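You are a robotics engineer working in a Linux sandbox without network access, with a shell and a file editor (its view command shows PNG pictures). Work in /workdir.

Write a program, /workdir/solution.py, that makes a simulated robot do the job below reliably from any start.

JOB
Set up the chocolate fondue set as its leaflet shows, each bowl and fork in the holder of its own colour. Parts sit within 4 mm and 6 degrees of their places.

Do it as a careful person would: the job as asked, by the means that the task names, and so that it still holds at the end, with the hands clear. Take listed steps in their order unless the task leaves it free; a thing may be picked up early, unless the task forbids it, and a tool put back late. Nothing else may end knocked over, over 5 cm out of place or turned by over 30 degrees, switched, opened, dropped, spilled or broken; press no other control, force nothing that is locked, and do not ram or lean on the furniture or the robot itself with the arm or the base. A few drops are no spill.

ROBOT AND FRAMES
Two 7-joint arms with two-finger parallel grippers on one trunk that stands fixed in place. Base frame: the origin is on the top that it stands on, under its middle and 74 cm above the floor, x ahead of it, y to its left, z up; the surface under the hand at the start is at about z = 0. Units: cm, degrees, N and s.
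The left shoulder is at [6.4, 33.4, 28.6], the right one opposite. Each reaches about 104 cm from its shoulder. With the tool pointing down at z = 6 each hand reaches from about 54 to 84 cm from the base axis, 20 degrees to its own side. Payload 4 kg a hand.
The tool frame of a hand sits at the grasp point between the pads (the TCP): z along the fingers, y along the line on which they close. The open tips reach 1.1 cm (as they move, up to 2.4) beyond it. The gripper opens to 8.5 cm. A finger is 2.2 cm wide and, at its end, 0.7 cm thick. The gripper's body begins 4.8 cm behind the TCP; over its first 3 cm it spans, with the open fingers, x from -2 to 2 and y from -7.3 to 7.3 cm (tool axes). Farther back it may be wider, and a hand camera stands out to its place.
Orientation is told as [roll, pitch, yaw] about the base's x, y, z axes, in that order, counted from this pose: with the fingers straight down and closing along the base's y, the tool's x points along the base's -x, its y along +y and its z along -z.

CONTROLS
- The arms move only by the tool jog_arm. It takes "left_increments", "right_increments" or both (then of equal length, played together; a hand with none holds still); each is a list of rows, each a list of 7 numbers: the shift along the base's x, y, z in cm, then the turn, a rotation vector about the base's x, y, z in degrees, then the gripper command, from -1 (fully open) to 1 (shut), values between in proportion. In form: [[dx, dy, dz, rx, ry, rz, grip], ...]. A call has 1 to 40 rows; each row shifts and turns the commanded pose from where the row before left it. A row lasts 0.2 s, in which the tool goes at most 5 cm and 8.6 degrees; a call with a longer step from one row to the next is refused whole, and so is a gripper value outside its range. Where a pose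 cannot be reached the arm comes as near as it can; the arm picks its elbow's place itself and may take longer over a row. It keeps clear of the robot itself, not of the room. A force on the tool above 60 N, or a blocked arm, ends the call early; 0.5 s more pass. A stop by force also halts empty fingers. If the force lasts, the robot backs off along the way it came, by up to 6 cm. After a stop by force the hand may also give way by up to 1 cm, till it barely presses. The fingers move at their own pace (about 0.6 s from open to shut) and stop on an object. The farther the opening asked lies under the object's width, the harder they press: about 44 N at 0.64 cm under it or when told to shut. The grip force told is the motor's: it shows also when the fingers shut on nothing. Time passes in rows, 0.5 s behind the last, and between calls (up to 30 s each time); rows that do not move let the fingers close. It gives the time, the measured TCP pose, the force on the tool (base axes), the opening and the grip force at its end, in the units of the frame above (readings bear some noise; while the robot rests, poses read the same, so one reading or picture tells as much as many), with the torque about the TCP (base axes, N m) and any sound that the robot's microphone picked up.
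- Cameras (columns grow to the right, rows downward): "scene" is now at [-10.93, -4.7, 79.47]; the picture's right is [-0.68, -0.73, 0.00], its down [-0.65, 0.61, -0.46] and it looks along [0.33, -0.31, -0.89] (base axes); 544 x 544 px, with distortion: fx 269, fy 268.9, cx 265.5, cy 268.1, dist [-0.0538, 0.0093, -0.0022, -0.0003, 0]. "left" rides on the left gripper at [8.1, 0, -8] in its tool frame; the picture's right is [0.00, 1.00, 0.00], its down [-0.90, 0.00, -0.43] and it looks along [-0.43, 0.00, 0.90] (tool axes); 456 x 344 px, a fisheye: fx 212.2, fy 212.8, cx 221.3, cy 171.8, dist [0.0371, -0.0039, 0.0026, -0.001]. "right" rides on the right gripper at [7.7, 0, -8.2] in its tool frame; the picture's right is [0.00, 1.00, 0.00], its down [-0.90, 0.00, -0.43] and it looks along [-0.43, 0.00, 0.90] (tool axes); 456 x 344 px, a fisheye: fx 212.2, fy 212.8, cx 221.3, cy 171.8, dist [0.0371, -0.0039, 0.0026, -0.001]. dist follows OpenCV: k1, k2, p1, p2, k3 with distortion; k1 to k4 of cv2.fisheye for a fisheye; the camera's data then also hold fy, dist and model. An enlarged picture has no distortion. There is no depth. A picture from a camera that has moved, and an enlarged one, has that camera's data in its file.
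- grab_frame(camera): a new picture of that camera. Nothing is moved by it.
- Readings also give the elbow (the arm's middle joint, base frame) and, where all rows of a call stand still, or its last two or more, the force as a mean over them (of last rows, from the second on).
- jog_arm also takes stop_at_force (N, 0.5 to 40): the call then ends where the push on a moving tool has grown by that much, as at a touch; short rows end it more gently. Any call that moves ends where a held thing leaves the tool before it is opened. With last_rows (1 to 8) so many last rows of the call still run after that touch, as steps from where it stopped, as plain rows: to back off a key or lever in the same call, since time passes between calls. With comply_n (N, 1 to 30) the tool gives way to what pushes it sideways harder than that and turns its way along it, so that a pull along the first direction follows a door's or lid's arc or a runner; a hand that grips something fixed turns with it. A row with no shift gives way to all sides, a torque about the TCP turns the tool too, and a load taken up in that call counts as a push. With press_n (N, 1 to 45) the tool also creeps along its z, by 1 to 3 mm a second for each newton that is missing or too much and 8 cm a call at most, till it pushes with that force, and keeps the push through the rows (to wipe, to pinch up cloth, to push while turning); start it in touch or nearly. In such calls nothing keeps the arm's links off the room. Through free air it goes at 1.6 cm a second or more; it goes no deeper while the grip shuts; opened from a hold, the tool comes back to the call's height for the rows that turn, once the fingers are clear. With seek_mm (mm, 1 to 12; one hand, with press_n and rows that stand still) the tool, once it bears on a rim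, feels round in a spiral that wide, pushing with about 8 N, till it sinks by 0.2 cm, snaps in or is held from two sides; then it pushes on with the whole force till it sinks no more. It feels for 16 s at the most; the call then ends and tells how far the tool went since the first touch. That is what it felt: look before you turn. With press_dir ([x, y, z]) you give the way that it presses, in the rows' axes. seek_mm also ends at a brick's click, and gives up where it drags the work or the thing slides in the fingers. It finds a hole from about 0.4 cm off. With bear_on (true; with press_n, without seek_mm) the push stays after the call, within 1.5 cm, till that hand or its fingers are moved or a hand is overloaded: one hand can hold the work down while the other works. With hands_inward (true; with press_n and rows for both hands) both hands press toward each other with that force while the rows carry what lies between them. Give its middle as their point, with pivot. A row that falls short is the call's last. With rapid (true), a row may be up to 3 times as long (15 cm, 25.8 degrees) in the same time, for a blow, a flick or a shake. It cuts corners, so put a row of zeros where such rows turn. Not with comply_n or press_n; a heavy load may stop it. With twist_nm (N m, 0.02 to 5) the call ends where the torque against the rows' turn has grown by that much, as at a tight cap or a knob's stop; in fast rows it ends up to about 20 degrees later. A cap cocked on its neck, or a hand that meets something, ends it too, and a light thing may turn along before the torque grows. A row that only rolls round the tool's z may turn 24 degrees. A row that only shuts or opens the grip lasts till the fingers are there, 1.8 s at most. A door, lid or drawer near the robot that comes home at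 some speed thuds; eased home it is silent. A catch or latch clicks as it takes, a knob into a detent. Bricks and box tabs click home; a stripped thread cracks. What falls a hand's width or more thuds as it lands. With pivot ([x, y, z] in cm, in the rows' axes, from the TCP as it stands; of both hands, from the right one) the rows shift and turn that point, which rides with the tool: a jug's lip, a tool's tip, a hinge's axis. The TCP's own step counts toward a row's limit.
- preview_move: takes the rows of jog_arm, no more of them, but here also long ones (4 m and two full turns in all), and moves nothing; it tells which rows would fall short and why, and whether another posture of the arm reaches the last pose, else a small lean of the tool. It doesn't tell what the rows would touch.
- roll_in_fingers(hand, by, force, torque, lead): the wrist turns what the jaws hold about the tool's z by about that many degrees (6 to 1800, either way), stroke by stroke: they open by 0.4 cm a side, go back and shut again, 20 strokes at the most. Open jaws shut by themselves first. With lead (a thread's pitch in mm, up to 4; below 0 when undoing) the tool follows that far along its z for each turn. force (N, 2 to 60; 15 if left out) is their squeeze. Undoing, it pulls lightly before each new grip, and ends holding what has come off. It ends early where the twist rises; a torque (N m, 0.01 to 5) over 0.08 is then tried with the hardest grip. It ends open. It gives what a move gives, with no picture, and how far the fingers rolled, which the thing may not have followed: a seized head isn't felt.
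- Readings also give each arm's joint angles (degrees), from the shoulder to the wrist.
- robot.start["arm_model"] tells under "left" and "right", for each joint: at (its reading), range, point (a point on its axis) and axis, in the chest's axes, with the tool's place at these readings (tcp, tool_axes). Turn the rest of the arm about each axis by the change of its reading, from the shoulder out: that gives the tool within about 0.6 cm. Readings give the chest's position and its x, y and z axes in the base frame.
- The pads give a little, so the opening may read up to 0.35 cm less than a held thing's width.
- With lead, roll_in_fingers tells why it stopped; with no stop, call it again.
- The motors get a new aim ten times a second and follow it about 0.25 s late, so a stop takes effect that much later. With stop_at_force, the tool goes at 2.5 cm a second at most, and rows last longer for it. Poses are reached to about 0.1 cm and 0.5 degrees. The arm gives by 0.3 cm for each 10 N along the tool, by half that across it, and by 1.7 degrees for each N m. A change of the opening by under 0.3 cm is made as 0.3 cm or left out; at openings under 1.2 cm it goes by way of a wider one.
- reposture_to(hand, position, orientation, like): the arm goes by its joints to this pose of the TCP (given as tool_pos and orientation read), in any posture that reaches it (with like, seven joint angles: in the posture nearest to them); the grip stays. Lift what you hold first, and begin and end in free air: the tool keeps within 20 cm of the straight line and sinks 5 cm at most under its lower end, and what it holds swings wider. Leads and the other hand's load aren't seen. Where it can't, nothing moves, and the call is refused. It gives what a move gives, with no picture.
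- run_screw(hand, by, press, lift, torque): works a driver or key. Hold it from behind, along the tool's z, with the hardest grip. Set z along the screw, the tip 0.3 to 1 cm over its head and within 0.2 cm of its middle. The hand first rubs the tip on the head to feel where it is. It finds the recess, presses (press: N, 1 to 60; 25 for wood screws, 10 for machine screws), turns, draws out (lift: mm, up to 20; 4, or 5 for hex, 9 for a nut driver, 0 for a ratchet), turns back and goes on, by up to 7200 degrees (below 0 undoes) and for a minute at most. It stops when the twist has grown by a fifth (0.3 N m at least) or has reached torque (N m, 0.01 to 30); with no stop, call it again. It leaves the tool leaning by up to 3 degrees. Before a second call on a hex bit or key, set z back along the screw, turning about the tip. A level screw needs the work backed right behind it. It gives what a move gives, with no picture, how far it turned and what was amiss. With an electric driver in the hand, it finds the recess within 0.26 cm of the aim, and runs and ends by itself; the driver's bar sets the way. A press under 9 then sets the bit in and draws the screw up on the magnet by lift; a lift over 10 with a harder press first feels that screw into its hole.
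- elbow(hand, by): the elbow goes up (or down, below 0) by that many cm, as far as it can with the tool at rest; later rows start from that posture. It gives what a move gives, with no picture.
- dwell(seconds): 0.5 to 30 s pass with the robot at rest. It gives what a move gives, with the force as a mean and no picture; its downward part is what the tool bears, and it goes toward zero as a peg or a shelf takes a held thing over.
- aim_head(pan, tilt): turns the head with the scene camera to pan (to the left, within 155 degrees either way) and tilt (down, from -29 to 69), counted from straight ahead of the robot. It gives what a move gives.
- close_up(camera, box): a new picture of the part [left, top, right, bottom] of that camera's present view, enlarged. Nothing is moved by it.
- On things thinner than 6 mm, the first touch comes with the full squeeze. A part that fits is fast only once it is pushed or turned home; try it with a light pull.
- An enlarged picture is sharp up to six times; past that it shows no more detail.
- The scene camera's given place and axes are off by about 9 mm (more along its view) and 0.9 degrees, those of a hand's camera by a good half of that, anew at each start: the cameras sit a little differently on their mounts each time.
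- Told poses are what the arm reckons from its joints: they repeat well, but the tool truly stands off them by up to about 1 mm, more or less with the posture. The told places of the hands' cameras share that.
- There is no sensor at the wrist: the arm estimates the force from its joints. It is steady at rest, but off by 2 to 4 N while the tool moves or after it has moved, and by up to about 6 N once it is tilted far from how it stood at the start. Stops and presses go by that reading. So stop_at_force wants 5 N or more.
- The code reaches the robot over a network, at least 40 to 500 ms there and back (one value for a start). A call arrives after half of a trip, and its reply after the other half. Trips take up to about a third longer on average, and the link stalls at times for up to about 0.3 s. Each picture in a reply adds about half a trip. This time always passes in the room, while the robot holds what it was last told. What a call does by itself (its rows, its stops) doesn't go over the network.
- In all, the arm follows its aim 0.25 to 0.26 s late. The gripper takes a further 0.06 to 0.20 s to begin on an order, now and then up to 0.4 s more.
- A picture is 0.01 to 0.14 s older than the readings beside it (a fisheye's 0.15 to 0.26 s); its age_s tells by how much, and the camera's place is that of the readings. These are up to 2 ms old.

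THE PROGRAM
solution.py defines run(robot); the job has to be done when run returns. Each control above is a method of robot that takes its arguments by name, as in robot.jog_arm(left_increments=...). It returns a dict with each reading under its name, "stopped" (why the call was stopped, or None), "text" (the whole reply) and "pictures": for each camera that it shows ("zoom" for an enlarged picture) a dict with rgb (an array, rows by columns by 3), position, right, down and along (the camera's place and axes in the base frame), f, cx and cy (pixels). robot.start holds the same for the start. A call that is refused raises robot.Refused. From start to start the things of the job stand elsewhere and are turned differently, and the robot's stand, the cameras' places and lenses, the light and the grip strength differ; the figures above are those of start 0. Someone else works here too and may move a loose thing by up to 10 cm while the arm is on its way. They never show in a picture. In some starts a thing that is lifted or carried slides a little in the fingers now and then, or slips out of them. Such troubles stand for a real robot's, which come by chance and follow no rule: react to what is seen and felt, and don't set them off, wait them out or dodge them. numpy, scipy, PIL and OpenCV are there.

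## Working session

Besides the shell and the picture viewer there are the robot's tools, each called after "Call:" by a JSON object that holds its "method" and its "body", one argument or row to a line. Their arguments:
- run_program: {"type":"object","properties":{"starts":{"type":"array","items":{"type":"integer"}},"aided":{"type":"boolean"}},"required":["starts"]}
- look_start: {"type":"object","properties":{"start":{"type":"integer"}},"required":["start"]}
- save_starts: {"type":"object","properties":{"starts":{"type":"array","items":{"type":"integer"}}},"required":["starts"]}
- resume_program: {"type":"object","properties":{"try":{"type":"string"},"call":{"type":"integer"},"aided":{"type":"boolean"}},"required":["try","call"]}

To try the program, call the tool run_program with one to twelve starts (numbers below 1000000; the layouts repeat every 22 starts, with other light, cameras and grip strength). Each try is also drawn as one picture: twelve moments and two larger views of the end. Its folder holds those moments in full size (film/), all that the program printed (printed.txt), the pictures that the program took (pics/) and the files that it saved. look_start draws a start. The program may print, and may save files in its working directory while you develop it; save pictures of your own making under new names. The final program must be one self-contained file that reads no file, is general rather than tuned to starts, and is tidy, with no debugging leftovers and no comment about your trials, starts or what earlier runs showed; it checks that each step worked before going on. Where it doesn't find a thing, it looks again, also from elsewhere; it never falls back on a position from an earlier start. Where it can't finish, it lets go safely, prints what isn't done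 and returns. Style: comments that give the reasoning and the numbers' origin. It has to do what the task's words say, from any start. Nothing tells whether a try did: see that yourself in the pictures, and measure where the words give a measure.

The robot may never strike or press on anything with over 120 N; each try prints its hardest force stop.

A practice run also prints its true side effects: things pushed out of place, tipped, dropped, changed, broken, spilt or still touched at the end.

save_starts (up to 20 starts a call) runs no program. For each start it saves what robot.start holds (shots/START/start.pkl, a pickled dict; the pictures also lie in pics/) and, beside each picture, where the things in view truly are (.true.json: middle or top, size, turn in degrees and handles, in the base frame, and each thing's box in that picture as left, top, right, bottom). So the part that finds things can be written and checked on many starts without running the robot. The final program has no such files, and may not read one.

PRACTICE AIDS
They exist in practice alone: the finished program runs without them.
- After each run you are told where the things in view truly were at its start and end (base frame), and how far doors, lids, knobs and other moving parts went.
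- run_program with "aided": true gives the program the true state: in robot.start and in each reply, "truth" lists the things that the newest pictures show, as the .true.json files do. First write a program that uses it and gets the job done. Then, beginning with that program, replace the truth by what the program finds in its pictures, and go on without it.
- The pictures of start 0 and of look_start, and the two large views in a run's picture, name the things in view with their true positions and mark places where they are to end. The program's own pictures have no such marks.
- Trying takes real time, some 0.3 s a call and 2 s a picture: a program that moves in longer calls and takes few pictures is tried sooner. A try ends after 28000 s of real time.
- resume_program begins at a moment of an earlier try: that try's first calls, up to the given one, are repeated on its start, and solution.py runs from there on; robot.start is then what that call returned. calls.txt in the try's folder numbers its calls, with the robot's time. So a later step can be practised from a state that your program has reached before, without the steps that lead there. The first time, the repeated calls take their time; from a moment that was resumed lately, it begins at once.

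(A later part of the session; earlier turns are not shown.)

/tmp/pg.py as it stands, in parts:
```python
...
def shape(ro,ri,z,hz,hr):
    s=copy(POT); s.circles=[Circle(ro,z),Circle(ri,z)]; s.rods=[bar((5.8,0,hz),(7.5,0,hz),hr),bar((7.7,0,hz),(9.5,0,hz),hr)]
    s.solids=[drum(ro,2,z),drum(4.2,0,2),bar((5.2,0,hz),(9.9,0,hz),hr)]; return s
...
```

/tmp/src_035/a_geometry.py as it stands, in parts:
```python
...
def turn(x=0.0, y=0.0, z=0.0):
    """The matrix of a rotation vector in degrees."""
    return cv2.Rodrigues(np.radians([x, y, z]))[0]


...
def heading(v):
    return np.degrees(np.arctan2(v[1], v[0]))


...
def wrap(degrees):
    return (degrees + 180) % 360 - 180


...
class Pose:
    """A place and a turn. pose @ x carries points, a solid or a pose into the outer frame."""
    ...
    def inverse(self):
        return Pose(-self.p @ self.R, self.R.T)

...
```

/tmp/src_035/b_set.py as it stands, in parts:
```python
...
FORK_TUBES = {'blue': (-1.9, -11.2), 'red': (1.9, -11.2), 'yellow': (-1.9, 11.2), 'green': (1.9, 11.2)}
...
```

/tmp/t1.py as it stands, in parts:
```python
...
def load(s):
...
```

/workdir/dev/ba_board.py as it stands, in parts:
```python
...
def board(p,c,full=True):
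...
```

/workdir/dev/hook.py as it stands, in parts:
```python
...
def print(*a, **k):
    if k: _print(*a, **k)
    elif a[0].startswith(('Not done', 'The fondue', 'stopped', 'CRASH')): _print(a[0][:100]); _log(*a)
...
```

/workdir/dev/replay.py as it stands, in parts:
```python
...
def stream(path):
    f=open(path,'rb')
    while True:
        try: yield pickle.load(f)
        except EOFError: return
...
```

```bash
cd /workdir; P=runs/035_start78/pics; python3 dev/mont.py /tmp/a.png 4 300 $P/199_zoom.png $P/211_zoom.png $P/214_zoom.png $P/217_zoom.png $P/221_zoom.png $P/225_zoom.png $P/234_zoom.png $P/241_zoom.png; awk 'NR>=160 && NR<=186' runs/035_start78/calls.txt | tr '\n' ';'; echo; for n in 199 211 214 217 221 225; do python3 -c "
import json;d=json.load(open('$P/${n}_zoom.json'));print($n,d.get('position'))"; done; cat src/e_arm.py | sed -n 150,251p
```

```text
160 277.7 s jog_arm;161 280.1 s jog_arm;162 282.4 s jog_arm;163 284.7 s jog_arm;164 286.9 s jog_arm;165 289.0 s jog_arm;166 291.1 s jog_arm;167 292.4 s elbow;168 293.9 s dwell;169 294.1 s close_up;170 295.2 s jog_arm;171 298.8 s jog_arm;172 300.0 s jog_arm;173 301.1 s jog_arm;174 302.9 s jog_arm;175 304.8 s jog_arm;176 306.3 s jog_arm;177 312.8 s jog_arm;178 314.3 s dwell;179 314.4 s close_up;180 317.1 s jog_arm;181 318.6 s dwell;182 318.8 s close_up;183 324.5 s jog_arm;184 326.0 s dwell;185 326.1 s close_up;186 334.2 s jog_arm;
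199 [-5.92, -10.92, 15.3]
211 [18.11, -9.47, 30.29]
214 [10.51, -2.09, 30.28]
217 [0.07, -16.2, 33.78]
221 [11.16, -2.94, 16.98]
225 [11.11, -2.95, 9.92]
        most = 70 if path[-1].p[0] > self.shoulder[0] else 15
        for leg in np.array_split(path, min(len(path), 1 + swung // most)):
            self.move(*leg, pace=pace)
            for _ in range(5):    # 0.8 cm under its top, the elbow has swivelled by 15 to 20 degrees
                if self.posture(self.aim)[0][2] - self.readings['right_elbow'][2] > 0.8:
                    self.readings = self.robot.elbow(hand='right', by=20)

    @property
    def is_wound(self):
        """While the upper arm is upright, its two turning joints can creep round against each other."""
        return abs(self.readings['right_joint angles'][2]) > 90

    def unwind(self):
        """Turn both back. With the upper arm about upright, this hardly moves the hand."""
        _, azimuth, _, yaw = self.polar(self.aim)[0]
        with suppress(self.robot.Refused):    # the arm then goes on as it is
            self.readings = self.robot.reposture_to(
                hand='right', position=self.readings['right_tool_pos'], orientation=self.readings['right_orientation'],
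                like=[float(azimuth), 7, 0, 82, 0, 92, float(yaw)])    # the plain posture on the high arc
        self.aim = self.tool

    def touch(self, *path, pace):
        """Go along poses till something is touched; False if it was.

        The force reading errs by up to 4 N either way in motion, so 7 N is the lightest touch that tells.
        """
        return self.follow(path, pace, stop_at_force=7)

    def feel(self, *path, pace):
        """Like touch, downward, but a stop counts only if it comes again, which a false alarm does not."""
        stop = np.inf
        while not self.touch(*path, pace=pace):
            last, stop = stop, self.tool.p[2]
            if last - stop < 0.4 or stop - path[-1].p[2] < 0.5:
                return False
            path = [pose for pose in path if pose.p[2] < stop]
        return True

    def wipe(self, shift):
        """Draw the fingertips along while they press down with 8 N, and lift them off."""
        self.follow([self.aim.shifted(shift)], 0.4, press_n=8, press_dir=[0, 0, -1])
        self.set_opening(self.opening + 0.6)
        self.move(self.aim.shifted(3 * UP))
        self.aim = self.tool    # pressing has shifted the commanded pose

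    def set_opening(self, opening):
        self.opening = float(np.clip(opening, 0, FULL_OPENING))
        self.jog([np.zeros(6)])

    @property
    def width(self):
        return self.readings['right_grip_width']

    # ---- looking

    @property
    def told_mount(self):
        """The camera's told place on the tool; single readings scatter by 0.1 degrees."""
        mean = Rotation.from_matrix([mount.R for mount in self.told_mounts]).mean()
        return Pose(np.mean([mount.p for mount in self.told_mounts], 0), mean.as_matrix())

    def box_round(self, points):
        """The square of the fisheye picture that holds the points."""
        local = (self.aim @ self.told_mount @ self.seat).inverse() @ points
        angle = np.arctan2(np.hypot(local[:, 0], local[:, 1]), local[:, 2])
        bent = angle * np.polyval([*self.lens['dist'][::-1], 1], angle ** 2)
        pixels = unit(local[:, :2]) * bent[:, None] * self.lens['f'] + (self.lens['cx'], self.lens['cy'])
        size = np.array(self.lens['rgb'].shape[1::-1])
        size[1] = min(size[1], 280)    # lower down there is only the hand
        low, high = np.clip(pixels.min(0), 0, size), np.clip(pixels.max(0), 0, size)
        half = np.clip((high - low).max() / 2, 40, 140)    # sharp to six times, undistorted to 90 degrees
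        middle = np.clip((low + high) / 2, half, size - half)
        return [int(v) for v in (*middle - half, *middle + half)]

    def look(self, *regions):
        """A view of each set of points; None stands for the wide view past the fingers."""
        # The arm creeps on after a move, and a picture is 0.25 s older than its told pose.
        self.readings = self.robot.dwell(seconds=0.8)
        views = []
        for points in regions:
            box = [int(self.lens['cx']) - 140, 0, int(self.lens['cx']) + 140, 250]
            reply = self.robot.close_up(camera='right', box=box if points is None else self.box_round(points))
            picture = reply['pictures']['zoom']
            told = camera_pose(picture)
            self.told_mounts.append(self.tool.inverse() @ told)
            tool = told @ self.told_mount.inverse()
            screens = [tool @ solid.grown(0.2) for solid in finger_solids(self.width)] + self.fixed
            views.append(View(picture, told @ self.seat, tool, screens, self.white))
        return views


def park_left_arm(robot):
    """Swing the left arm about its own column till it points straight ahead, out of the way."""
    start = robot.start
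    axis = np.array(start['arm_model']['left']['point'][0]) + start['chest position']
    out = (np.array(start['left_tool_pos']) - axis) * (1, 1, 0)
    count = int(abs(heading(out)) / 3.5) + 1    # 3.5 degrees keep a row under 5 cm at full reach
    step = -heading(out) / count
    places = [turn(z=i * step) @ out for i in range(count + 1)]
    robot.jog_arm(left_increments=[[*map(float, b - a), 0, 0, float(step), -1] for a, b in zip(places, places[1:])])
```

View /tmp/a.png

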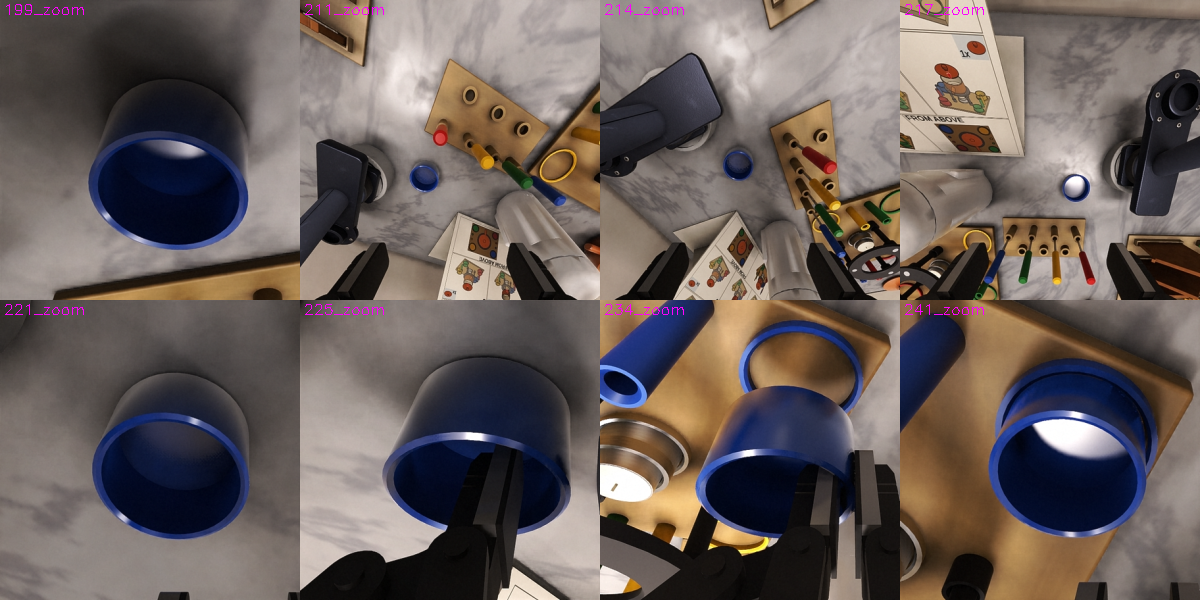

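```bash
cd /workdir; sed -n 1,150p src/e_arm.py; cat src/d_hand.py; cat > /tmp/b.py <<'EOF'
import sys;sys.path.insert(0,'/workdir/dev')
from lib import *
P='/workdir/runs/035_start78/pics/'
for n,px in ((199,(168,189)),(221,(171,175))):
    d=json.load(open(P+'%d_zoom.json'%n)); im=cv2.imread(P+'%d_zoom.png'%n); k=im.shape[1]/300
    r=np.array(d['along'])+np.array(d['right'])*(px[0]*k-d['cx'])/d['f']+np.array(d['down'])*(px[1]*k-d['cy'])/d['f']
    p=np.array(d['position']); print(n,p+r*(3.2-p[2])/r[2],d['along'],d['right'])
EOF
python3 /tmp/b.py
```

```text
class Setback(Exception):
    """A step did not work out; the part is looked for and the step is tried again."""


class Arm:
    """The right arm with its gripper and camera. It reaches the whole set alone."""

    def __init__(self, robot):
        start = robot.start
        self.robot, self.readings, self.lens = robot, start, start['pictures']['right']
        self.aim, self.opening = tool_pose(start), FULL_OPENING
        joints = np.array(start['arm_model']['right']['point'])
        self.shoulder = np.r_[joints[0, :2], joints[1, 2]] + start['chest position']
        self.fixed = fixed_solids(self.shoulder)
        self.told_mounts = [self.aim.inverse() @ camera_pose(self.lens)]
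        self.seat, self.white = Pose(), None    # the camera's offset from its told place; the table's colour

    # ---- reach

    def posture(self, tool):
        """Elbow and wrist with the elbow up, and the wrist's distance, bend and roll."""
        wrist = tool.p - HAND_LENGTH * tool.axis
        out = wrist - self.shoulder
        far = np.linalg.norm(out)
        along = (UPPER_ARM ** 2 - FOREARM ** 2 + far ** 2) / (2 * far)
        rise = np.sqrt(max(UPPER_ARM ** 2 - along ** 2, 0))
        elbow = self.shoulder + along * unit(out) + rise * unit(UP - out * out[2] / far ** 2)
        hinge = np.cross(tool.axis, wrist - elbow) @ tool.R
        roll = np.degrees(np.arctan2(-hinge[0], hinge[1]))
        return elbow, wrist, far, angle_between(wrist - elbow, tool.axis), roll

    def strain(self, tool):
        """0 for an easy pose, 1 or more at the limits.

        The elbow folds to a wrist distance of 24.3 cm and stretches to 73; the wrist bends by 117
        degrees, is singular when straight, and rolls by 175, of which the elbow's swivel takes 30.
        The elbow would meet the wall behind the table at x = -17, and it may swivel 6 cm that way.
        """
        elbow, wrist, far, bend, roll = self.posture(tool)
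        return max((29 - far) / 3.5, (far - 65) / 6, (22 - bend) / 12, (bend - 100) / 10, (abs(roll) - 110) / 35,
                   (20 - np.linalg.norm((wrist - self.shoulder)[:2])) / 6, (-5 - elbow[0]) / 4, 0)

    def body(self, tool, opening, load=np.zeros((0, 3))):
        """Points on the hand, on its load and round the forearm."""
        elbow, wrist = self.posture(tool)[:2]
        forearm = Pose(wrist, swing(UP, elbow - wrist)) @ FOREARM_POINTS
        return np.vstack([tool @ hand_points(opening), tool @ load, forearm])

    def polar(self, tool):
        """A pose as (radius, azimuth, height, yaw) round the arm's column, and its lean.

        The yaw counts from the camera being outside, where the last joint is in mid range.
        """
        out = tool.p - self.shoulder
        facing = heading(tool.R[:, 1]) - 90
        place = np.array([np.hypot(*out[:2]), heading(out), tool.p[2], wrap(facing - heading(out) - 180)])
        return place, turn(z=-facing) @ tool.R

    def from_polar(self, place, lean):
        radius, azimuth, height, yaw = place
        return Pose(turn(z=azimuth) @ (radius, 0, height) + self.shoulder * (1, 1, 0),
                    turn(z=azimuth + yaw + 180) @ lean)

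    def arch(self, end, height, bulge, upright):
        """A way that rises to a height, swings round the column that much farther out, and sinks."""
        (a, lean_a), (b, lean_b) = self.polar(self.aim), self.polar(end)
        roll = self.readings['right_joint angles'][6]
        a[3] = roll + wrap(a[3] - roll)
        tops = [(np.array([v[0] + bulge, v[1], max(height, v[2]), v[3]]), FINGERS_DOWN if upright else lean)
                for v, lean in ((a, lean_a), (b, lean_b))]
        corners = [(a, lean_a), *tops, (b, lean_b)]
        path = [self.aim]
        for (u, lean_u), (v, lean_v) in zip(corners, corners[1:]):
            lean = turn_vector(lean_v @ lean_u.T)
            dr, da, dz, dyaw = v - u
            length = np.linalg.norm([dr, np.radians(da) * max(u[0], v[0]), dz])
            count = int(np.ceil(max(length / 2.5, abs(da + dyaw) / 8, np.linalg.norm(lean) / 5) - 1e-6))
            path += [self.from_polar(u + s * (v - u), turn(*s * lean) @ lean_u)
                     for s in np.arange(1, count + 1) / max(count, 1)]
        return path

    def route(self, end, solids, opening, load=np.zeros((0, 3))):
        """The lowest and shortest arch to a pose that keeps 2 cm from everything, or what it can."""
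        def room(path):
            return gaps(np.vstack([self.body(tool, opening, load) for tool in path]), solids, 2.0)

        allowed = max(1, self.strain(self.aim), self.strain(end)) + 0.05
        # Loose things may have been moved meanwhile, so the empty hand passes over the tallest, the
        # pot. A load is carried low and 7 cm inside the table's edge, where a fall does least harm.
        floor = max(min(self.aim.p[2], end.p[2]), 0 if len(load) else 10)
        farthest = max(40, self.aim.p[0] + 1, end.p[0] + 1) if len(load) else np.inf
        arches = grid(np.arange(0, 45 - floor, 2.0), np.arange(-12, 25, 4.0), (0, 10))
        arches = arches[np.argsort(np.abs(arches) @ (2, 1, 1), kind='stable')]
        at_ends = room([self.aim, end])
        for margin in (2.0, 1.0, 0.5):
            for rise, bulge, upright in arches:
                path = self.arch(end, floor + rise, bulge, upright)
                if (all(tool.p[0] <= farthest and self.strain(tool) <= allowed for tool in path)
                        and (room(path) >= np.minimum(margin, at_ends) - 0.3).all()):
                    return path
        raise Setback('there is no free way')

    # ---- moving

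    def jog(self, rows, **options):
        """Run rows of shift and turn; False if they ended early."""
        grip = 1 - 2 * self.opening / FULL_OPENING
        for first in range(0, len(rows), 40):
            self.readings = self.robot.jog_arm(
                right_increments=[[*map(float, row), grip] for row in rows[first:first + 40]], **options)
            if self.readings['stopped'] or 'out of reach' in self.readings['text']:
                self.aim = self.tool
                return False
        return True

    @property
    def tool(self):
        return tool_pose(self.readings)

    def follow(self, path, pace=3.5, **options):
        """Run along poses at up to pace cm a row, easing in and out; False if it ended early."""
        path = [self.aim, *path]
        efforts = [max(np.linalg.norm(b.p - a.p) / pace, np.linalg.norm(turn_vector(b.R @ a.R.T)) / (2 * pace))
                   for a, b in zip(path, path[1:])]
        marks = np.cumsum([0, *efforts]) + 1e-9 * np.arange(len(path))
        ease = max(1.0, pace)    # rows to full speed, which makes 25 cm/s2
        speeds = np.ones(1)
        while speeds.sum() < marks[-1]:
            steps = np.arange(1, len(speeds) + 2)
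            speeds = np.minimum(1, np.minimum(steps, steps[::-1]) / ease)
        rows, last = [], self.aim
        for at in np.interp(np.cumsum(speeds) / speeds.sum() * marks[-1], marks, np.arange(len(path))):
            i = min(int(at), len(path) - 2)
            pose = between(path[i], path[i + 1], at - i)
            rows.append(np.r_[pose.p - last.p, turn_vector(pose.R @ last.R.T)])
            last = pose
        self.aim = path[-1]
        return self.jog(rows, **options)

    def move(self, *path, pace=2.0):
        if not self.follow(path, pace):
            raise Setback(self.readings['stopped'] or 'the arm fell short')

    def traverse(self, path, pace):
        """Follow a route in legs, raising the elbow after each, since it sags sideways in a swing.

        The legs are short beside the column, where a sagging elbow would meet the wall.
        """
        swung = abs(self.polar(path[-1])[0][1] - self.polar(path[0])[0][1])
        most = 70 if path[-1].p[0] > self.shoulder[0] else 15
# ------------------------------------------------------------------------------- the arm and its hand

FULL_OPENING = 8.5
FINGERS_DOWN = np.diag([-1.0, 1.0, -1.0])
UPPER_ARM, FOREARM, HAND_LENGTH = 42.1, 31.4, 31.0    # from the arm model: joint to joint to TCP


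def fingertip(opening):
    """How far the tips reach past the TCP: they swing on links of 5.75 cm, from 1.1 to 2.45."""
    return np.sqrt(5.75 ** 2 - (opening / 2 - 0.55) ** 2) - 3.3


def finger_solids(opening):
    """Pad, backing and links of both fingers, in the tool's frame."""
    h, tip = opening / 2, fingertip(opening)
    knuckle_y, knuckle_z = (np.interp(opening, (0, 2.1, 5.5, 8.5), v)
                            for v in ((5.0, 5.5, 6.0, 6.1), (-5.7, -6.3, -7.3, -8.2)))
    solids = []
    for s in (1, -1):
        solids += [block((-1.1, 1.1), (s * h, s * (h + 0.7)), (tip - 3.75, tip)),
                   block((-0.9, 0.9), (s * (h + 0.7), s * (h + 1.35)), (tip - 4.3, tip - 0.6)),
                   bar((0, s * (h + 1.0), tip - 4.1), (0, s * (h + 2.8), tip - 5.1), 1.4, 0.7),
                   bar((0, s * (h + 2.4), tip - 4.9), (0, s * knuckle_y, knuckle_z), 1.4, 0.7),
                   bar((0, s * knuckle_y, knuckle_z), (0, s * 3.1, -8.4), 1.4, 0.7),
                   bar((0, s * (h + 0.7), tip - 4.4), (0, s * 1.3, -7.5), 1.95, 0.6)]
    return solids


HAND_BODY = [block((-2, 2), (-2.5, 2.5), (-8, -4.8)), block((-2, 2), (-4, 4), (-9.5, -7)),
             drum(3.9, -17, -8.5), drum(4.7, -HAND_LENGTH - 4, -17),
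             block((-5.1, -2.8), (-1.6, 1.6), (-11.5, -7.9)),
             block((3.7, 9.7), (-1.5, 1.5), (-12, -7.7)),      # the camera on its stalk
             block((3.5, 7.8), (-4.5, 4.5), (-16.3, -13))]
FOREARM_POINTS = drum(4.7, 0, FOREARM).skin(4.0)


@lru_cache(maxsize=None)
def hand_points(opening):
    """Points on the hand, too close together for a rod or the pot's handle to pass between them."""
    return np.vstack([s.skin(1.1) for s in finger_solids(opening)] + [s.skin(1.4) for s in HAND_BODY])


def fixed_solids(shoulder):
    """The arm's own column and shoulder, and the mast of the scene camera."""
    x, y, z = shoulder
    return [drum(4.7, 0, z - 8, x, y), drum(6.0, z - 8, z + 6, x, y),
            drum(5.2, 0, 6), block((-5, 7.5), (-4, 4), (3, 12)), bar((3, 0, 8), (-9, 0, 78), 4.0)]


def camera_pose(picture):
    u, _, v = np.linalg.svd(np.array([picture['right'], picture['down'], picture['along']], float).T)
    return Pose(picture['position'], u @ v)


def tool_pose(readings, hand='right'):
    R = Rotation.from_euler('xyz', readings[hand + '_orientation'], degrees=True).as_matrix()
    return Pose(readings[hand + '_tool_pos'], R @ FINGERS_DOWN)


def level(tool):
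    """Upright axes with y along the tool's closing line."""
    return turn(z=heading(tool.R[:, 1]) - 90)


def leaning(yaw, tilt):
    """The tool's turn: tilt leans the fingers about their closing line, the way the camera looks."""
    return turn(z=yaw) @ turn(y=-tilt) @ FINGERS_DOWN


199 [  3.53 -16.27   3.2 ] [0.7431, -0.1984, -0.639] [0.2552, 0.9669, -0.0034]
221 [  4.37 -10.17   3.2 ] [-0.2971, -0.5785, -0.7596] [0.8914, -0.4533, -0.0034]
```

```bash
cat > /tmp/chk.py <<'EOF'
import numpy as np
# start: board(x,y,yaw); centred parts; legs; ring yaw; pot(x,y,yaw); bowls g,y,r,b; forks g,y,r,(b)
D={
66:((23.8,-40.6,93),[(23.9,-40.6),(23.8,-40.6),(23.9,-40.6),(23.9,-40.6)],[(26.2,-35.9),(18.7,-40.9),(26.7,-45.0)],93,(26.3,-40.5,93),[(30.8,-30.7),(15.9,-31.5),(31.9,-49.8),(16.9,-50.6)],[(24.8,-29.0),(21.6,-29.9),(26.3,-52.0)]),
67:((25.7,-42.1,89),[(25.7,-42.0),(25.7,-42.1),(25.7,-42.0)],[(28.4,-37.6),(20.4,-42.0),(28.2,-46.6)],89,(28.3,-42.1,88),[(33.4,-32.8),(18.4,-32.4),(33.0,-51.8),(18.0,-51.5)],[(28.0,-31.2),(23.7,-30.6),(27.8,-53.2),(23.5,-53.6)]),
68:((28.6,-51.5,90),[(28.7,-51.5),(28.7,-51.6),(28.6,-51.6),(28.7,-51.5)],[(31.2,-47.0),(23.4,-51.5),(31.2,-56.0)],90,(31.1,-51.6,89),[(36.2,-42.1),(21.3,-42.0),(36.1,-61.1),(21.0,-61.0)],[(30.3,-40.1),(26.9,-40.6),(30.7,-63.0)]),
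69:((23.4,-51.2,89),[(23.4,-51.3),(23.4,-51.3),(23.4,-51.3),(23.4,-51.2)],[(26.0,-46.7),(18.2,-51.2),(25.9,-55.8)],89,(26.0,-51.3,89),[(31.0,-41.8),(16.1,-41.7),(30.8,-60.9),(15.8,-60.7)],[(25.1,-39.8),(21.5,-39.7),(25.1,-62.2)]),
70:((25.0,-31.5,90),[(25.1,-31.5),(25.0,-31.4),(25.1,-31.5),(25.0,-31.5)],[(19.8,-31.5),(27.6,-36.0)],-150,(27.5,-31.5,90),[(32.5,-22.0),(17.5,-21.9),(32.6,-41.0),(17.6,-41.0)],[(26.8,-20.0),(23.4,-20.6),(26.9,-42.4),(23.4,-42.8)]),
71:((25.0,-31.5,90),[(25.0,-31.5),(25.1,-31.5),(25.0,-31.5),(25.1,-31.4)],[(27.6,-27.0),(19.8,-31.5),(27.6,-36.0)],-150,(27.5,-31.4,89),[(32.6,-22.0),(17.5,-21.9),(32.5,-41.0),(17.5,-41.0)],[(27.0,-20.6),(23.2,-20.2),(26.8,-43.0)]),
72:((25.0,-41.5,90),[(25.0,-41.4),(25.0,-41.5),(25.1,-41.4),(25.2,-41.5)],[(27.6,-37.0),(19.8,-41.5),(27.6,-46.0)],90,(27.6,-41.4,90),[(32.6,-31.9),(17.5,-31.9),(32.6,-51.0),(17.5,-51.1)],[(27.1,-30.6),(23.1,-30.0),(26.8,-53.0)]),
73:((25.0,-46.5,90),[(25.0,-46.4),(25.0,-46.5),(24.9,-46.5),(24.9,-46.4)],[(27.6,-42.0),(19.8,-46.6),(27.6,-51.0)],90,(27.5,-46.4,89),[(32.5,-37.0),(17.5,-36.9),(32.4,-56.1),(17.4,-56.0)],[(26.7,-35.0),(23.2,-35.6),(26.7,-58.0)]),
74:((24.3,-31.2,88),[(24.3,-31.2),(24.3,-31.1),(24.3,-31.2),(24.3,-31.1)],[(27.1,-26.8),(19.0,-31.0),(26.7,-35.8)],-152,(26.7,-31.1,88),[(32.2,-21.9),(17.1,-21.4),(31.5,-40.9),(16.5,-40.5)],[(26.3,-19.8),(22.5,-19.7),(25.8,-42.9)]),
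78:((25.0,-41.5,90),[(25.1,-41.5),(25.0,-41.6),(25.0,-41.6),(25.1,-41.5)],[(27.6,-37.0),(19.8,-41.5),(27.6,-46.0)],90,(27.6,-41.5,91),[(32.6,-32.0),(17.6,-32.0),(32.6,-51.0),(17.6,-51.0)],[(27.0,-30.6),(23.3,-30.2),(26.9,-52.4)]),
85:((24.4,-34.5,86),[(24.4,-34.5),(24.4,-34.5),(24.4,-34.6),(24.4,-34.6)],[(27.3,-30.2),(19.1,-34.2),(26.6,-39.2)],-154,(26.8,-34.6,86),[(32.6,-25.6),(17.6,-24.5),(31.2,-44.6),(16.2,-43.4)],[(26.8,-23.2),(23.5,-23.5),(25.6,-45.5)]),
}
for s,(b,c,legs,ry,pot,bowls,forks) in D.items():
    a=np.radians(b[2]-90); R=np.array([[np.cos(a),-np.sin(a)],[np.sin(a),np.cos(a)]]); L=lambda p:(np.array(p)-b[:2])@R
    n=lambda v:np.linalg.norm(v,axis=-1)
    so=5.2*np.array([[np.cos(t),np.sin(t)] for t in np.radians([60,180,300])])
    print(s,'centred %.2f legs %.2f ring turn %d pot %.2f turn %d bowls %.2f forks'%(n(L(c)).max(),max(n(so-l).min() for l in L(legs)),(ry-b[2]+60)%120-60,n(L(pot[:2])-(2.4,0)),pot[2]-b[2],n(L(bowls)-[(7.5,9.5),(-7.5,9.5),(7.5,-9.5),(-7.5,-9.5)]).max()),np.round(n(L(forks)-np.array([(1.9,11.2),(-1.9,11.2),(1.9,-11.2),(-1.9,-11.2)])[:len(forks)]),2))
EOF
python3 /tmp/chk.py; cd /workdir; ls runs/035_start66/film; python3 - <<'EOF'
import cv2,numpy as np
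ims=[]
for s in (66,67,68,69,70,71,72,73,74,85):
    im=cv2.imread(f'/workdir/runs/035_start{s}/film.png')[600:1000,695:1225]
    im=cv2.resize(im,(480,362)); cv2.putText(im,str(s),(5,25),0,0.9,(255,255,255),2); ims.append(im)
ims+= [ims[0]*0]*2
cv2.imwrite('/tmp/a.png',np.vstack([np.hstack(ims[i:i+4]) for i in (0,4,8)]))
EOF
```

```text
66 centred 0.10 legs 0.10 ring turn 0 pot 0.11 turn 0 bowls 0.15 forks [0.44 0.48 0.32]
67 centred 0.10 legs 0.10 ring turn 0 pot 0.20 turn -1 bowls 0.08 forks [0.34 0.4  0.42 0.35]
68 centred 0.14 legs 0.00 ring turn 0 pot 0.14 turn -1 bowls 0.20 forks [0.28 0.36 0.36]
69 centred 0.10 legs 0.09 ring turn 0 pot 0.21 turn 0 bowls 0.15 forks [0.46 0.33 0.23]
70 centred 0.10 legs 0.00 ring turn 0 pot 0.10 turn 0 bowls 0.10 forks [0.32 0.42 0.3  0.32]
71 centred 0.14 legs 0.00 ring turn 0 pot 0.14 turn -1 bowls 0.10 forks [0.32 0.14 0.32]
72 centred 0.20 legs 0.00 ring turn 0 pot 0.22 turn 0 bowls 0.14 forks [0.36 0.3  0.32]
73 centred 0.14 legs 0.10 ring turn 0 pot 0.14 turn -1 bowls 0.14 forks [0.36 0.32 0.36]
74 centred 0.10 legs 0.10 ring turn 0 pot 0.18 turn 0 bowls 0.10 forks [0.4  0.38 0.44]
78 centred 0.10 legs 0.00 ring turn 0 pot 0.20 turn 1 bowls 0.10 forks [0.32 0.22 0.3 ]
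85 centred 0.10 legs 0.13 ring turn 0 pot 0.07 turn 0 bowls 0.10 forks [0.38 0.37 0.32]
00_0s.png
01_37s.png
02_87s.png
03_127s.png
04_161s.png
05_229s.png
06_285s.png
07_393s.png
08_492s.png
09_680s.png
10_802s.png
11_912s.png
```

View /tmp/a.png

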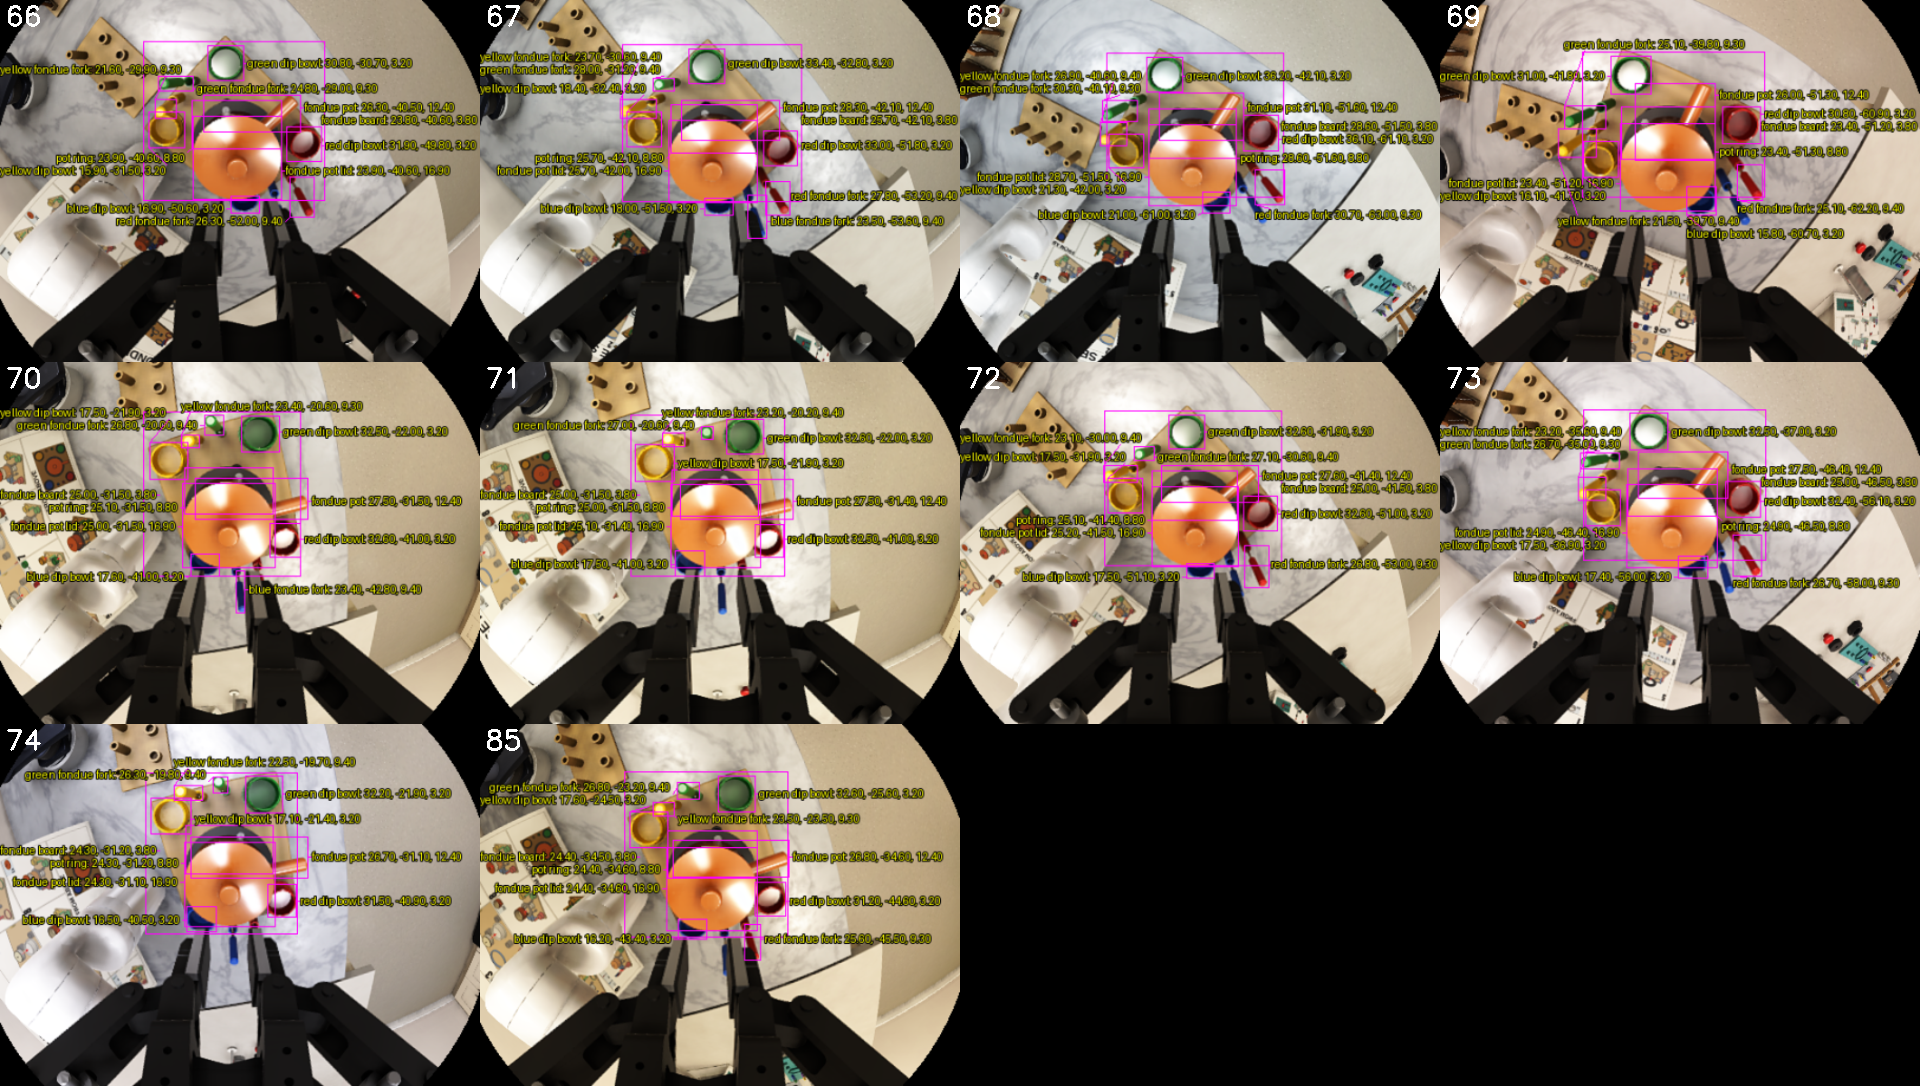

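```bash
cd /workdir; cat dev/replay.py; cat dev/hook.py | head -80; ls runs | tail -60 | tr '\n' ' '; python3 - <<'EOF'
import json,glob
f=sorted(glob.glob('/workdir/shots/*/pics/*scene*.true.json'))[0]
d=json.load(open(f)); 
for t in (d if isinstance(d,list) else d.get('things',d)):
    if 'fork' in str(t) or 'rack' in str(t) or 'board' in str(t): print(t)
EOF
```

```text
"dev: rebuild views from a run's recording"
import sys;sys.path.insert(0,'/workdir/dev')
from lib import *
import re
def stream(path):
    f=open(path,'rb')
    while True:
        try: yield pickle.load(f)
        except EOFError: return
class Run:
    def __init__(s,d):
        s.d=d=glob.glob('/workdir/runs/%s*'%d)[0]; s.calls=list(stream(d+'/rec.pkl')); st=s.calls[0][2]
        m=re.search(r'seat \[(.*?)\] \[(.*?)\]',open(d+'/log.txt').read())
        s.seat=Pose([float(x) for x in m[1].split()],turn(*[float(x) for x in m[2].split()]))
        s.mount=tool_pose(st).inverse()@camera_pose(st['pictures']['right'])
    def view(s,n):
        pic=s.calls[n][2]['pictures']['zoom']; told=camera_pose(pic); tool=told@s.mount.inverse()
        w=[c[2]['right_grip_width'] for c in s.calls[:n+1] if 'right_grip_width' in c[2]][-1]
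        return View(pic,told@s.seat,tool,[tool@x.grown(.2) for x in finger_solids(w)],np.ones(3,'f')*.6)
    def truth(s,n,name): return [t for t in s.calls[n][2].get('truth',[]) if t['name']==name]
class Player:
    "plays a recording back to the program, as long as it makes the same calls"
    class Refused(Exception): pass
    def __init__(s,d): s.run=Run(d); s.start=s.run.calls[0][2]; s.n=0
    def __getattr__(s,name):
        def call(**k):
            s.n+=1
            if s.n>=len(s.run.calls) or s.run.calls[s.n][0]!=name: raise EOFError((s.n,name))
            return s.run.calls[s.n][2]
        return call
def P_(t): return None if t is None else Pose(*t)
def cases(d):
    r=Run(d); out=[]
    for c in stream(r.d+'/cases.pkl'):
        c['run']=r; c['n']=c['views'][-1][0]; out.append(c)
    return out
def restore(c):
    r=c['run']; p=Player.__new__(Player); p.run=r; p.start=r.calls[0][2]; j=Job(p); j.arm.white=c['white']; j.arm.seat=r.seat
    for t in j.things: t.pose=P_(c['poses'].get(t.name))
    if 'slots' in c:
        for q in j.parts: q.slot=q.slot if q.name in c['slots'] else None; q.rest=P_(c['rests'][q.name])
        j.unknown,=[Solid(P_(a),h,k) for a,h,k in c['unknown']]
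    j.inner_table=block((5,43),(-78,j.unknown.pose.p[1]-j.unknown.half[1]-2.5),(-1,20))
    V=[View(r.calls[n][2]['pictures']['zoom'],P_(cam),P_(tool),[Solid(P_(a),h,k) for a,h,k in scr],c['white']) for n,scr,cam,tool in c['views']]
    thing=[t for t in j.things if t.name==c['name']][0]
    if c['kind']=='measure_load': j.load=thing; j.held=P_(c['held']); j.grip=Grip(None,c['width'],0,0,None)
    return j,thing,V


# ================= development instrumentation =================
import pickle as _pk, time as _tm, traceback as _tb, os as _os
_L = open('log.txt', 'w')
def _log(*a):
    print(*a, file=_L, flush=True)
np.set_printoptions(precision=2, suppress=True, linewidth=200)
class _Rec:
    def __init__(s, robot):
        s.r = robot; s.start = robot.start; s.Refused = robot.Refused; s.n = 0; s.truth = {}; s.t = 0; s.drop = None
        s.f = open('rec.pkl', 'wb'); _pk.dump(('start', {}, robot.start), s.f); s.note(robot.start)
    def note(s, r):
        s.t = r.get('t', s.t)
        if r.get('pictures'): s.truth = r.get('truth', [])
    def __getattr__(s, name):
        def call(**k):
            forced = name == 'jog_arm' and s.drop
            if forced:
                rows = k['right_increments']; at = int(s.drop[0] * len(rows)); g = 1 - 2 * (s.drop[1] + 1.2) / 8.5; s.drop = None
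                k = dict(right_increments=(rows[:at] + [row[:6] + [g] for row in rows[at:at + 4]] + [[0] * 6 + [1]] * 4)[-40:])
            r = getattr(s.r, name)(**k); s.n += 1; s.note(r)
            if forced: r = dict(r, stopped='FORCED the held thing left the tool')
            _pk.dump((name, k, r), s.f); s.f.flush()
            if name == 'jog_arm' and 'right_increments' in k:
                extra = [l for l in r['text'].split('\n') if not l.startswith(('t:', 'left_', 'right', 'chest', 'head'))]
                if r['stopped'] and 'left the tool' in r['stopped']: _log('  DROP')
                _log('    #%d jog %d rows t=%.0f' % (s.n, len(k['right_increments']), s.t), np.array(r['right_tool_pos']), 'F', r['right_wrist_force'], 'w', r['right_grip_width'], 'q', np.round(r['right_joint angles']).astype(int), (r['stopped'] or '')[:70], *[e[:100] for e in extra if not e.startswith('stopped')])
            return r
        return call
_NAMES = {'pot': 'fondue pot', 'lid': 'fondue pot lid', 'board': 'fondue board'}
def _true(job, thing):
    n = thing.name; n = _NAMES.get(n, n).replace(' bowl', ' dip bowl').replace(' fork', ' fondue fork')
    if n.startswith('leg'): n = 'stand leg'
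    c = [t for t in job.arm.robot.truth if t['name'] == n]
    if not c or not thing.pose: return ''
    h = c[0]['size'][2] / 2; mid = thing.pose @ np.array([2.35 if n == 'fondue pot' else 0, 0, h])
    t = min(c, key=lambda t: np.linalg.norm(mid - t['centre']))
    return 'vs truth %s tilt %s foot %.1f yaw %.0f' % (mid - t['centre'], t['tilt'], t['foot_top_z'][0], wrap(heading(thing.pose.R[:, 0]) - t['yaw'] + 90))
_K = [0]
def _draw(job, thing, views, tag):
    _os.makedirs('dbg', exist_ok=True)
    for v in views[-1:]:
        im = cv2.resize((255 * v.rgb[..., ::-1] ** 0.75).astype(np.uint8), (456, 456))
        if thing.pose:
            P, _ = v.outline(thing.shape, thing.pose, job.solids(thing))
            for u in v.project(thing.pose @ P): cv2.circle(im, tuple(int(x) for x in np.round(u * 16)), 11, (255, 0, 255), -1, cv2.LINE_AA, 4)
        cv2.imwrite('dbg/%03d_%s_%s.png' % (job.arm.robot.n, thing.name.replace(' ', ''), tag), im)
def _desc(p):
    return '%s tilt %.1f' % (p.p, angle_between(p.axis, UP)) if p else 'None'
def _wrap(cls, name, after):
    if not hasattr(cls, name): return
    f = getattr(cls, name)
    def g(s, *a, **k):
        t = _tm.process_time()
        try: r = f(s, *a, **k)
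        except Setback as e:
            if not getattr(e, 'told', 0): _log('  !! Setback in', name, ':', e); e.told = 1
            raise
        after(s, r, _tm.process_time() - t, *a, **k); return r
    setattr(cls, name, g)
def _m(s, r, t, thing, views, *a, **k):
    _log('  measure', thing.name, r if isinstance(r, bool) else '%.2f' % r, _desc(thing.pose), _true(s, thing)); _draw(s, thing, views, 'm')
def _ml(s, r, t, views, *a, **k):
    _log('  load', '%.2f' % r, 'held', s.held.p, turn_vector(s.held.R @ s._h0.R.T), 'slid', s.held.p - s._h0.p, _true(s, s.load), 'cpu %.1f' % t); _draw(s, s.load, views, 'h')
def _cg(s, r, t, part, pose):
    if not r[1]: return _log('== %s #%d no grip' % (part.name, s.arm.robot.n), _desc(pose), 'cpu %.1f' % t)
    tool = pose @ r[1].tool
    _log('== %s #%d' % (part.name, s.arm.robot.n), _desc(pose), 'cost %.1f' % r[0], 'polar', s.arm.polar(tool)[0], 'lean %.0f slant %.0f' % (angle_between(tool.axis, -UP), angle_between(r[1].tool.axis, -UP)), 'w', r[1].width, 'way', r[1].way, 'cpu %.1f' % t)
def _truths(s, part):
    n = _NAMES.get(part.name, part.name).replace(' bowl', ' dip bowl').replace(' fork', ' fondue fork')
    return [(t['centre'], t['tilt']) for t in s.arm.robot.truth if t['name'] == n or n[:3] == 'leg' == t['name'][-3:]]
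_wrap(Scene, 'measure', _m); _wrap(Scene, 'measure_load', _ml); _wrap(Job, 'best_grip', _cg)
_wrap(Scene, 'find_standing', lambda s, r, t, thing, *a, **k: _log('  find', thing.name, r, _desc(thing.pose), _true(s, thing), 'cpu %.1f' % t))
_wrap(Scene, 'find_fallen', lambda s, r, t, thing, *a, **k: _log('  REFIND', thing.name, r, '#%d' % s.arm.robot.n, _desc(thing.pose), _truths(s, thing), 'cpu %.1f' % t))
_wrap(Job, 'best_drag', lambda s, r, t, part: _log('  DRAG', '%.1f' % r[0], r[1] and r[1].kind, r[2], 'cpu %.1f' % t))
_wrap(Job, 'hover', lambda s, r, t, part, *a, **k: _log('  hover errors', np.array(s.errors(part))))
_wrap(Job, 'check_seat', lambda s, r, t, part, *a, **k: s.errors(part)[0] < 3 and _log('  SEAT', part.name, r, np.array(s.errors(part))))
_wrap(Job, 'best_resting', lambda s, r, t, part, sl: r[1] and _log('  ASIDE', sl, '%.1f' % r[0], r[1] and _desc(r[1] @ s.held), 'cpu %.1f' % t))
_wrap(Job, 'settle', lambda s, r, t, part, *a, **k: _log('  PUT' if r else '  !! GAVE UP', part.name, 't=%.0f' % s.arm.robot.t))
027_start32 028_start34 028_start35 028_start36 028_start37 028_start38 028_start39 028_start40 028_start41 028_start44 028_start45 028_start46 028_start47 029_start20 029_start21 029_start22 029_start48 029_start49 029_start50 029_start51 029_start52 029_start53 029_start54 030_start24 030_start27 030_start33 030_start38 031_start24 031_start27 031_start38 031_start42 031_start43 031_start55 032_start24 032_start27 032_start56 032_start57 032_start58 032_start59 033_start59 033_start60 033_start61 033_start62 033_start63 033_start64 034_start60 034_start61 034_start63 034_start65 035_start66 035_start67 035_start68 035_start69 035_start70 035_start71 035_start72 035_start73 035_start74 035_start78 035_start85 {'name': 'fondue board', 'centre': [23.8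, -40.6, 3.8], 'size': [26.0, 22.0, 7.6], 'yaw': 93.0, 'tilt': 0, 'foot_top_z': [0.0, 7.6], 'box': [230, 207, 309, 291]}
{'name': 'green fondue fork', 'centre': [14.6, -18.3, 8.5], 'size': [1.2, 1.2, 15.5], 'yaw': 90.0, 'tilt': 3, 'foot_top_z': [0.8, 16.3], 'box': [240, 282, 247, 302]}
{'name': 'yellow fondue fork', 'centre': [14.6, -13.7, 8.5], 'size': [1.2, 1.2, 15.5], 'yaw': 90.0, 'tilt': 3, 'foot_top_z': [0.8, 16.3], 'box': [226, 293, 236, 312]}
{'name': 'red fondue fork', 'centre': [14.5, -9.1, 8.5], 'size': [1.2, 1.2, 15.5], 'yaw': 90.0, 'tilt': 3, 'foot_top_z': [0.8, 16.3], 'box': [212, 304, 223, 323]}
```

```bash
cd /workdir; cat > /tmp/fk.py <<'EOF'
import sys;sys.path.insert(0,'/workdir/dev')
from replay import *
rows=[]
for d in sorted(glob.glob('/workdir/runs/0[23]*')):
    try: calls=list(stream(d+'/rec.pkl'))
    except Exception: continue
    last={}
    for c in calls[-14:]:
        for t in c[2].get('truth',[]): last[t['name']]=t
    if 'fondue board' not in last: continue
    b=last['fondue board']; B=Pose((*b['centre'][:2],0),turn(z=b['yaw']-90))
    for col,xy in FORK_TUBES.items():
        t=last.get(col+' fondue fork')
        if not t: continue
        o=(B.inverse()@np.array(t['centre']))[:2]-xy
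        if np.hypot(*o)<1: rows.append((np.hypot(*o),t['tilt'],wrap(heading(B.R@np.r_[o,0])-t['yaw']),b['yaw']==90 and b['centre'][0]==25,t['centre'][2]))
r=np.array(rows); print(len(r))
for k in np.unique(r[:,1]):
    m=r[:,1]==k; e=m&(r[:,3]>0); print('tilt',k,'n',m.sum(),'mean %.3f sd %.3f max %.2f'%(r[m,0].mean(),r[m,0].std(),r[m,0].max()),'| exact board n',e.sum(),np.round(np.sort(r[e,0]),2))
print(np.histogram(r[:,2],np.arange(-180,181,30))[0])
EOF
python3 /tmp/fk.py; grep -h "SEAT.*fork" runs/02[5-8]*/log.txt | sed 's/.*\[//;s/\]//' | python3 -c "
import sys,numpy as np
a=np.array([[float(x) for x in l.split()] for l in sys.stdin]); print(len(a)); print(np.percentile(a,[5,25,50,75,95,100],axis=0).round(2))"; ls runs/028_start34/dbg | grep fork | head -8
```

```text
186
tilt 0.0 n 14 mean 0.103 sd 0.033 max 0.14 | exact board n 4 [0.1  0.1  0.1  0.14]
tilt 1.0 n 12 mean 0.295 sd 0.042 max 0.36 | exact board n 3 [0.22 0.3  0.32]
tilt 2.0 n 58 mean 0.345 sd 0.053 max 0.52 | exact board n 16 [0.3  0.3  0.3  0.32 0.32 0.32 0.32 0.32 0.36 0.36 0.36 0.36 0.36 0.36 0.36 0.4 ]
tilt 3.0 n 37 mean 0.387 sd 0.043 max 0.47 | exact board n 12 [0.32 0.36 0.36 0.36 0.36 0.4  0.41 0.41 0.42 0.42 0.42 0.42]
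tilt 4.0 n 35 mean 0.418 sd 0.061 max 0.60 | exact board n 12 [0.36 0.4  0.4  0.41 0.41 0.41 0.41 0.41 0.41 0.42 0.42 0.45]
tilt 5.0 n 27 mean 0.437 sd 0.045 max 0.53 | exact board n 12 [0.4  0.4  0.4  0.41 0.41 0.42 0.42 0.42 0.5  0.5  0.5  0.5 ]
tilt 6.0 n 3 mean 0.510 sd 0.007 max 0.52 | exact board n 1 [0.5]
[ 6  3 43 34  3  2  0  7 28 49  7  4]
184
[[ 0.11 -0.05  0.41  0.  ]
 [ 0.26 -0.01  1.84  0.  ]
 [ 0.29  0.02  2.49  0.  ]
 [ 0.31  0.07  3.6   0.  ]
 [ 0.43  0.16  5.01  0.  ]
 [ 0.53  0.23  5.78  0.  ]]
290_bluefork_m.png
294_bluefork_m.png
301_bluefork_h.png
306_bluefork_h.png
311_bluefork_m.png
315_redfork_m.png
319_redfork_m.png
326_redfork_h.png
```

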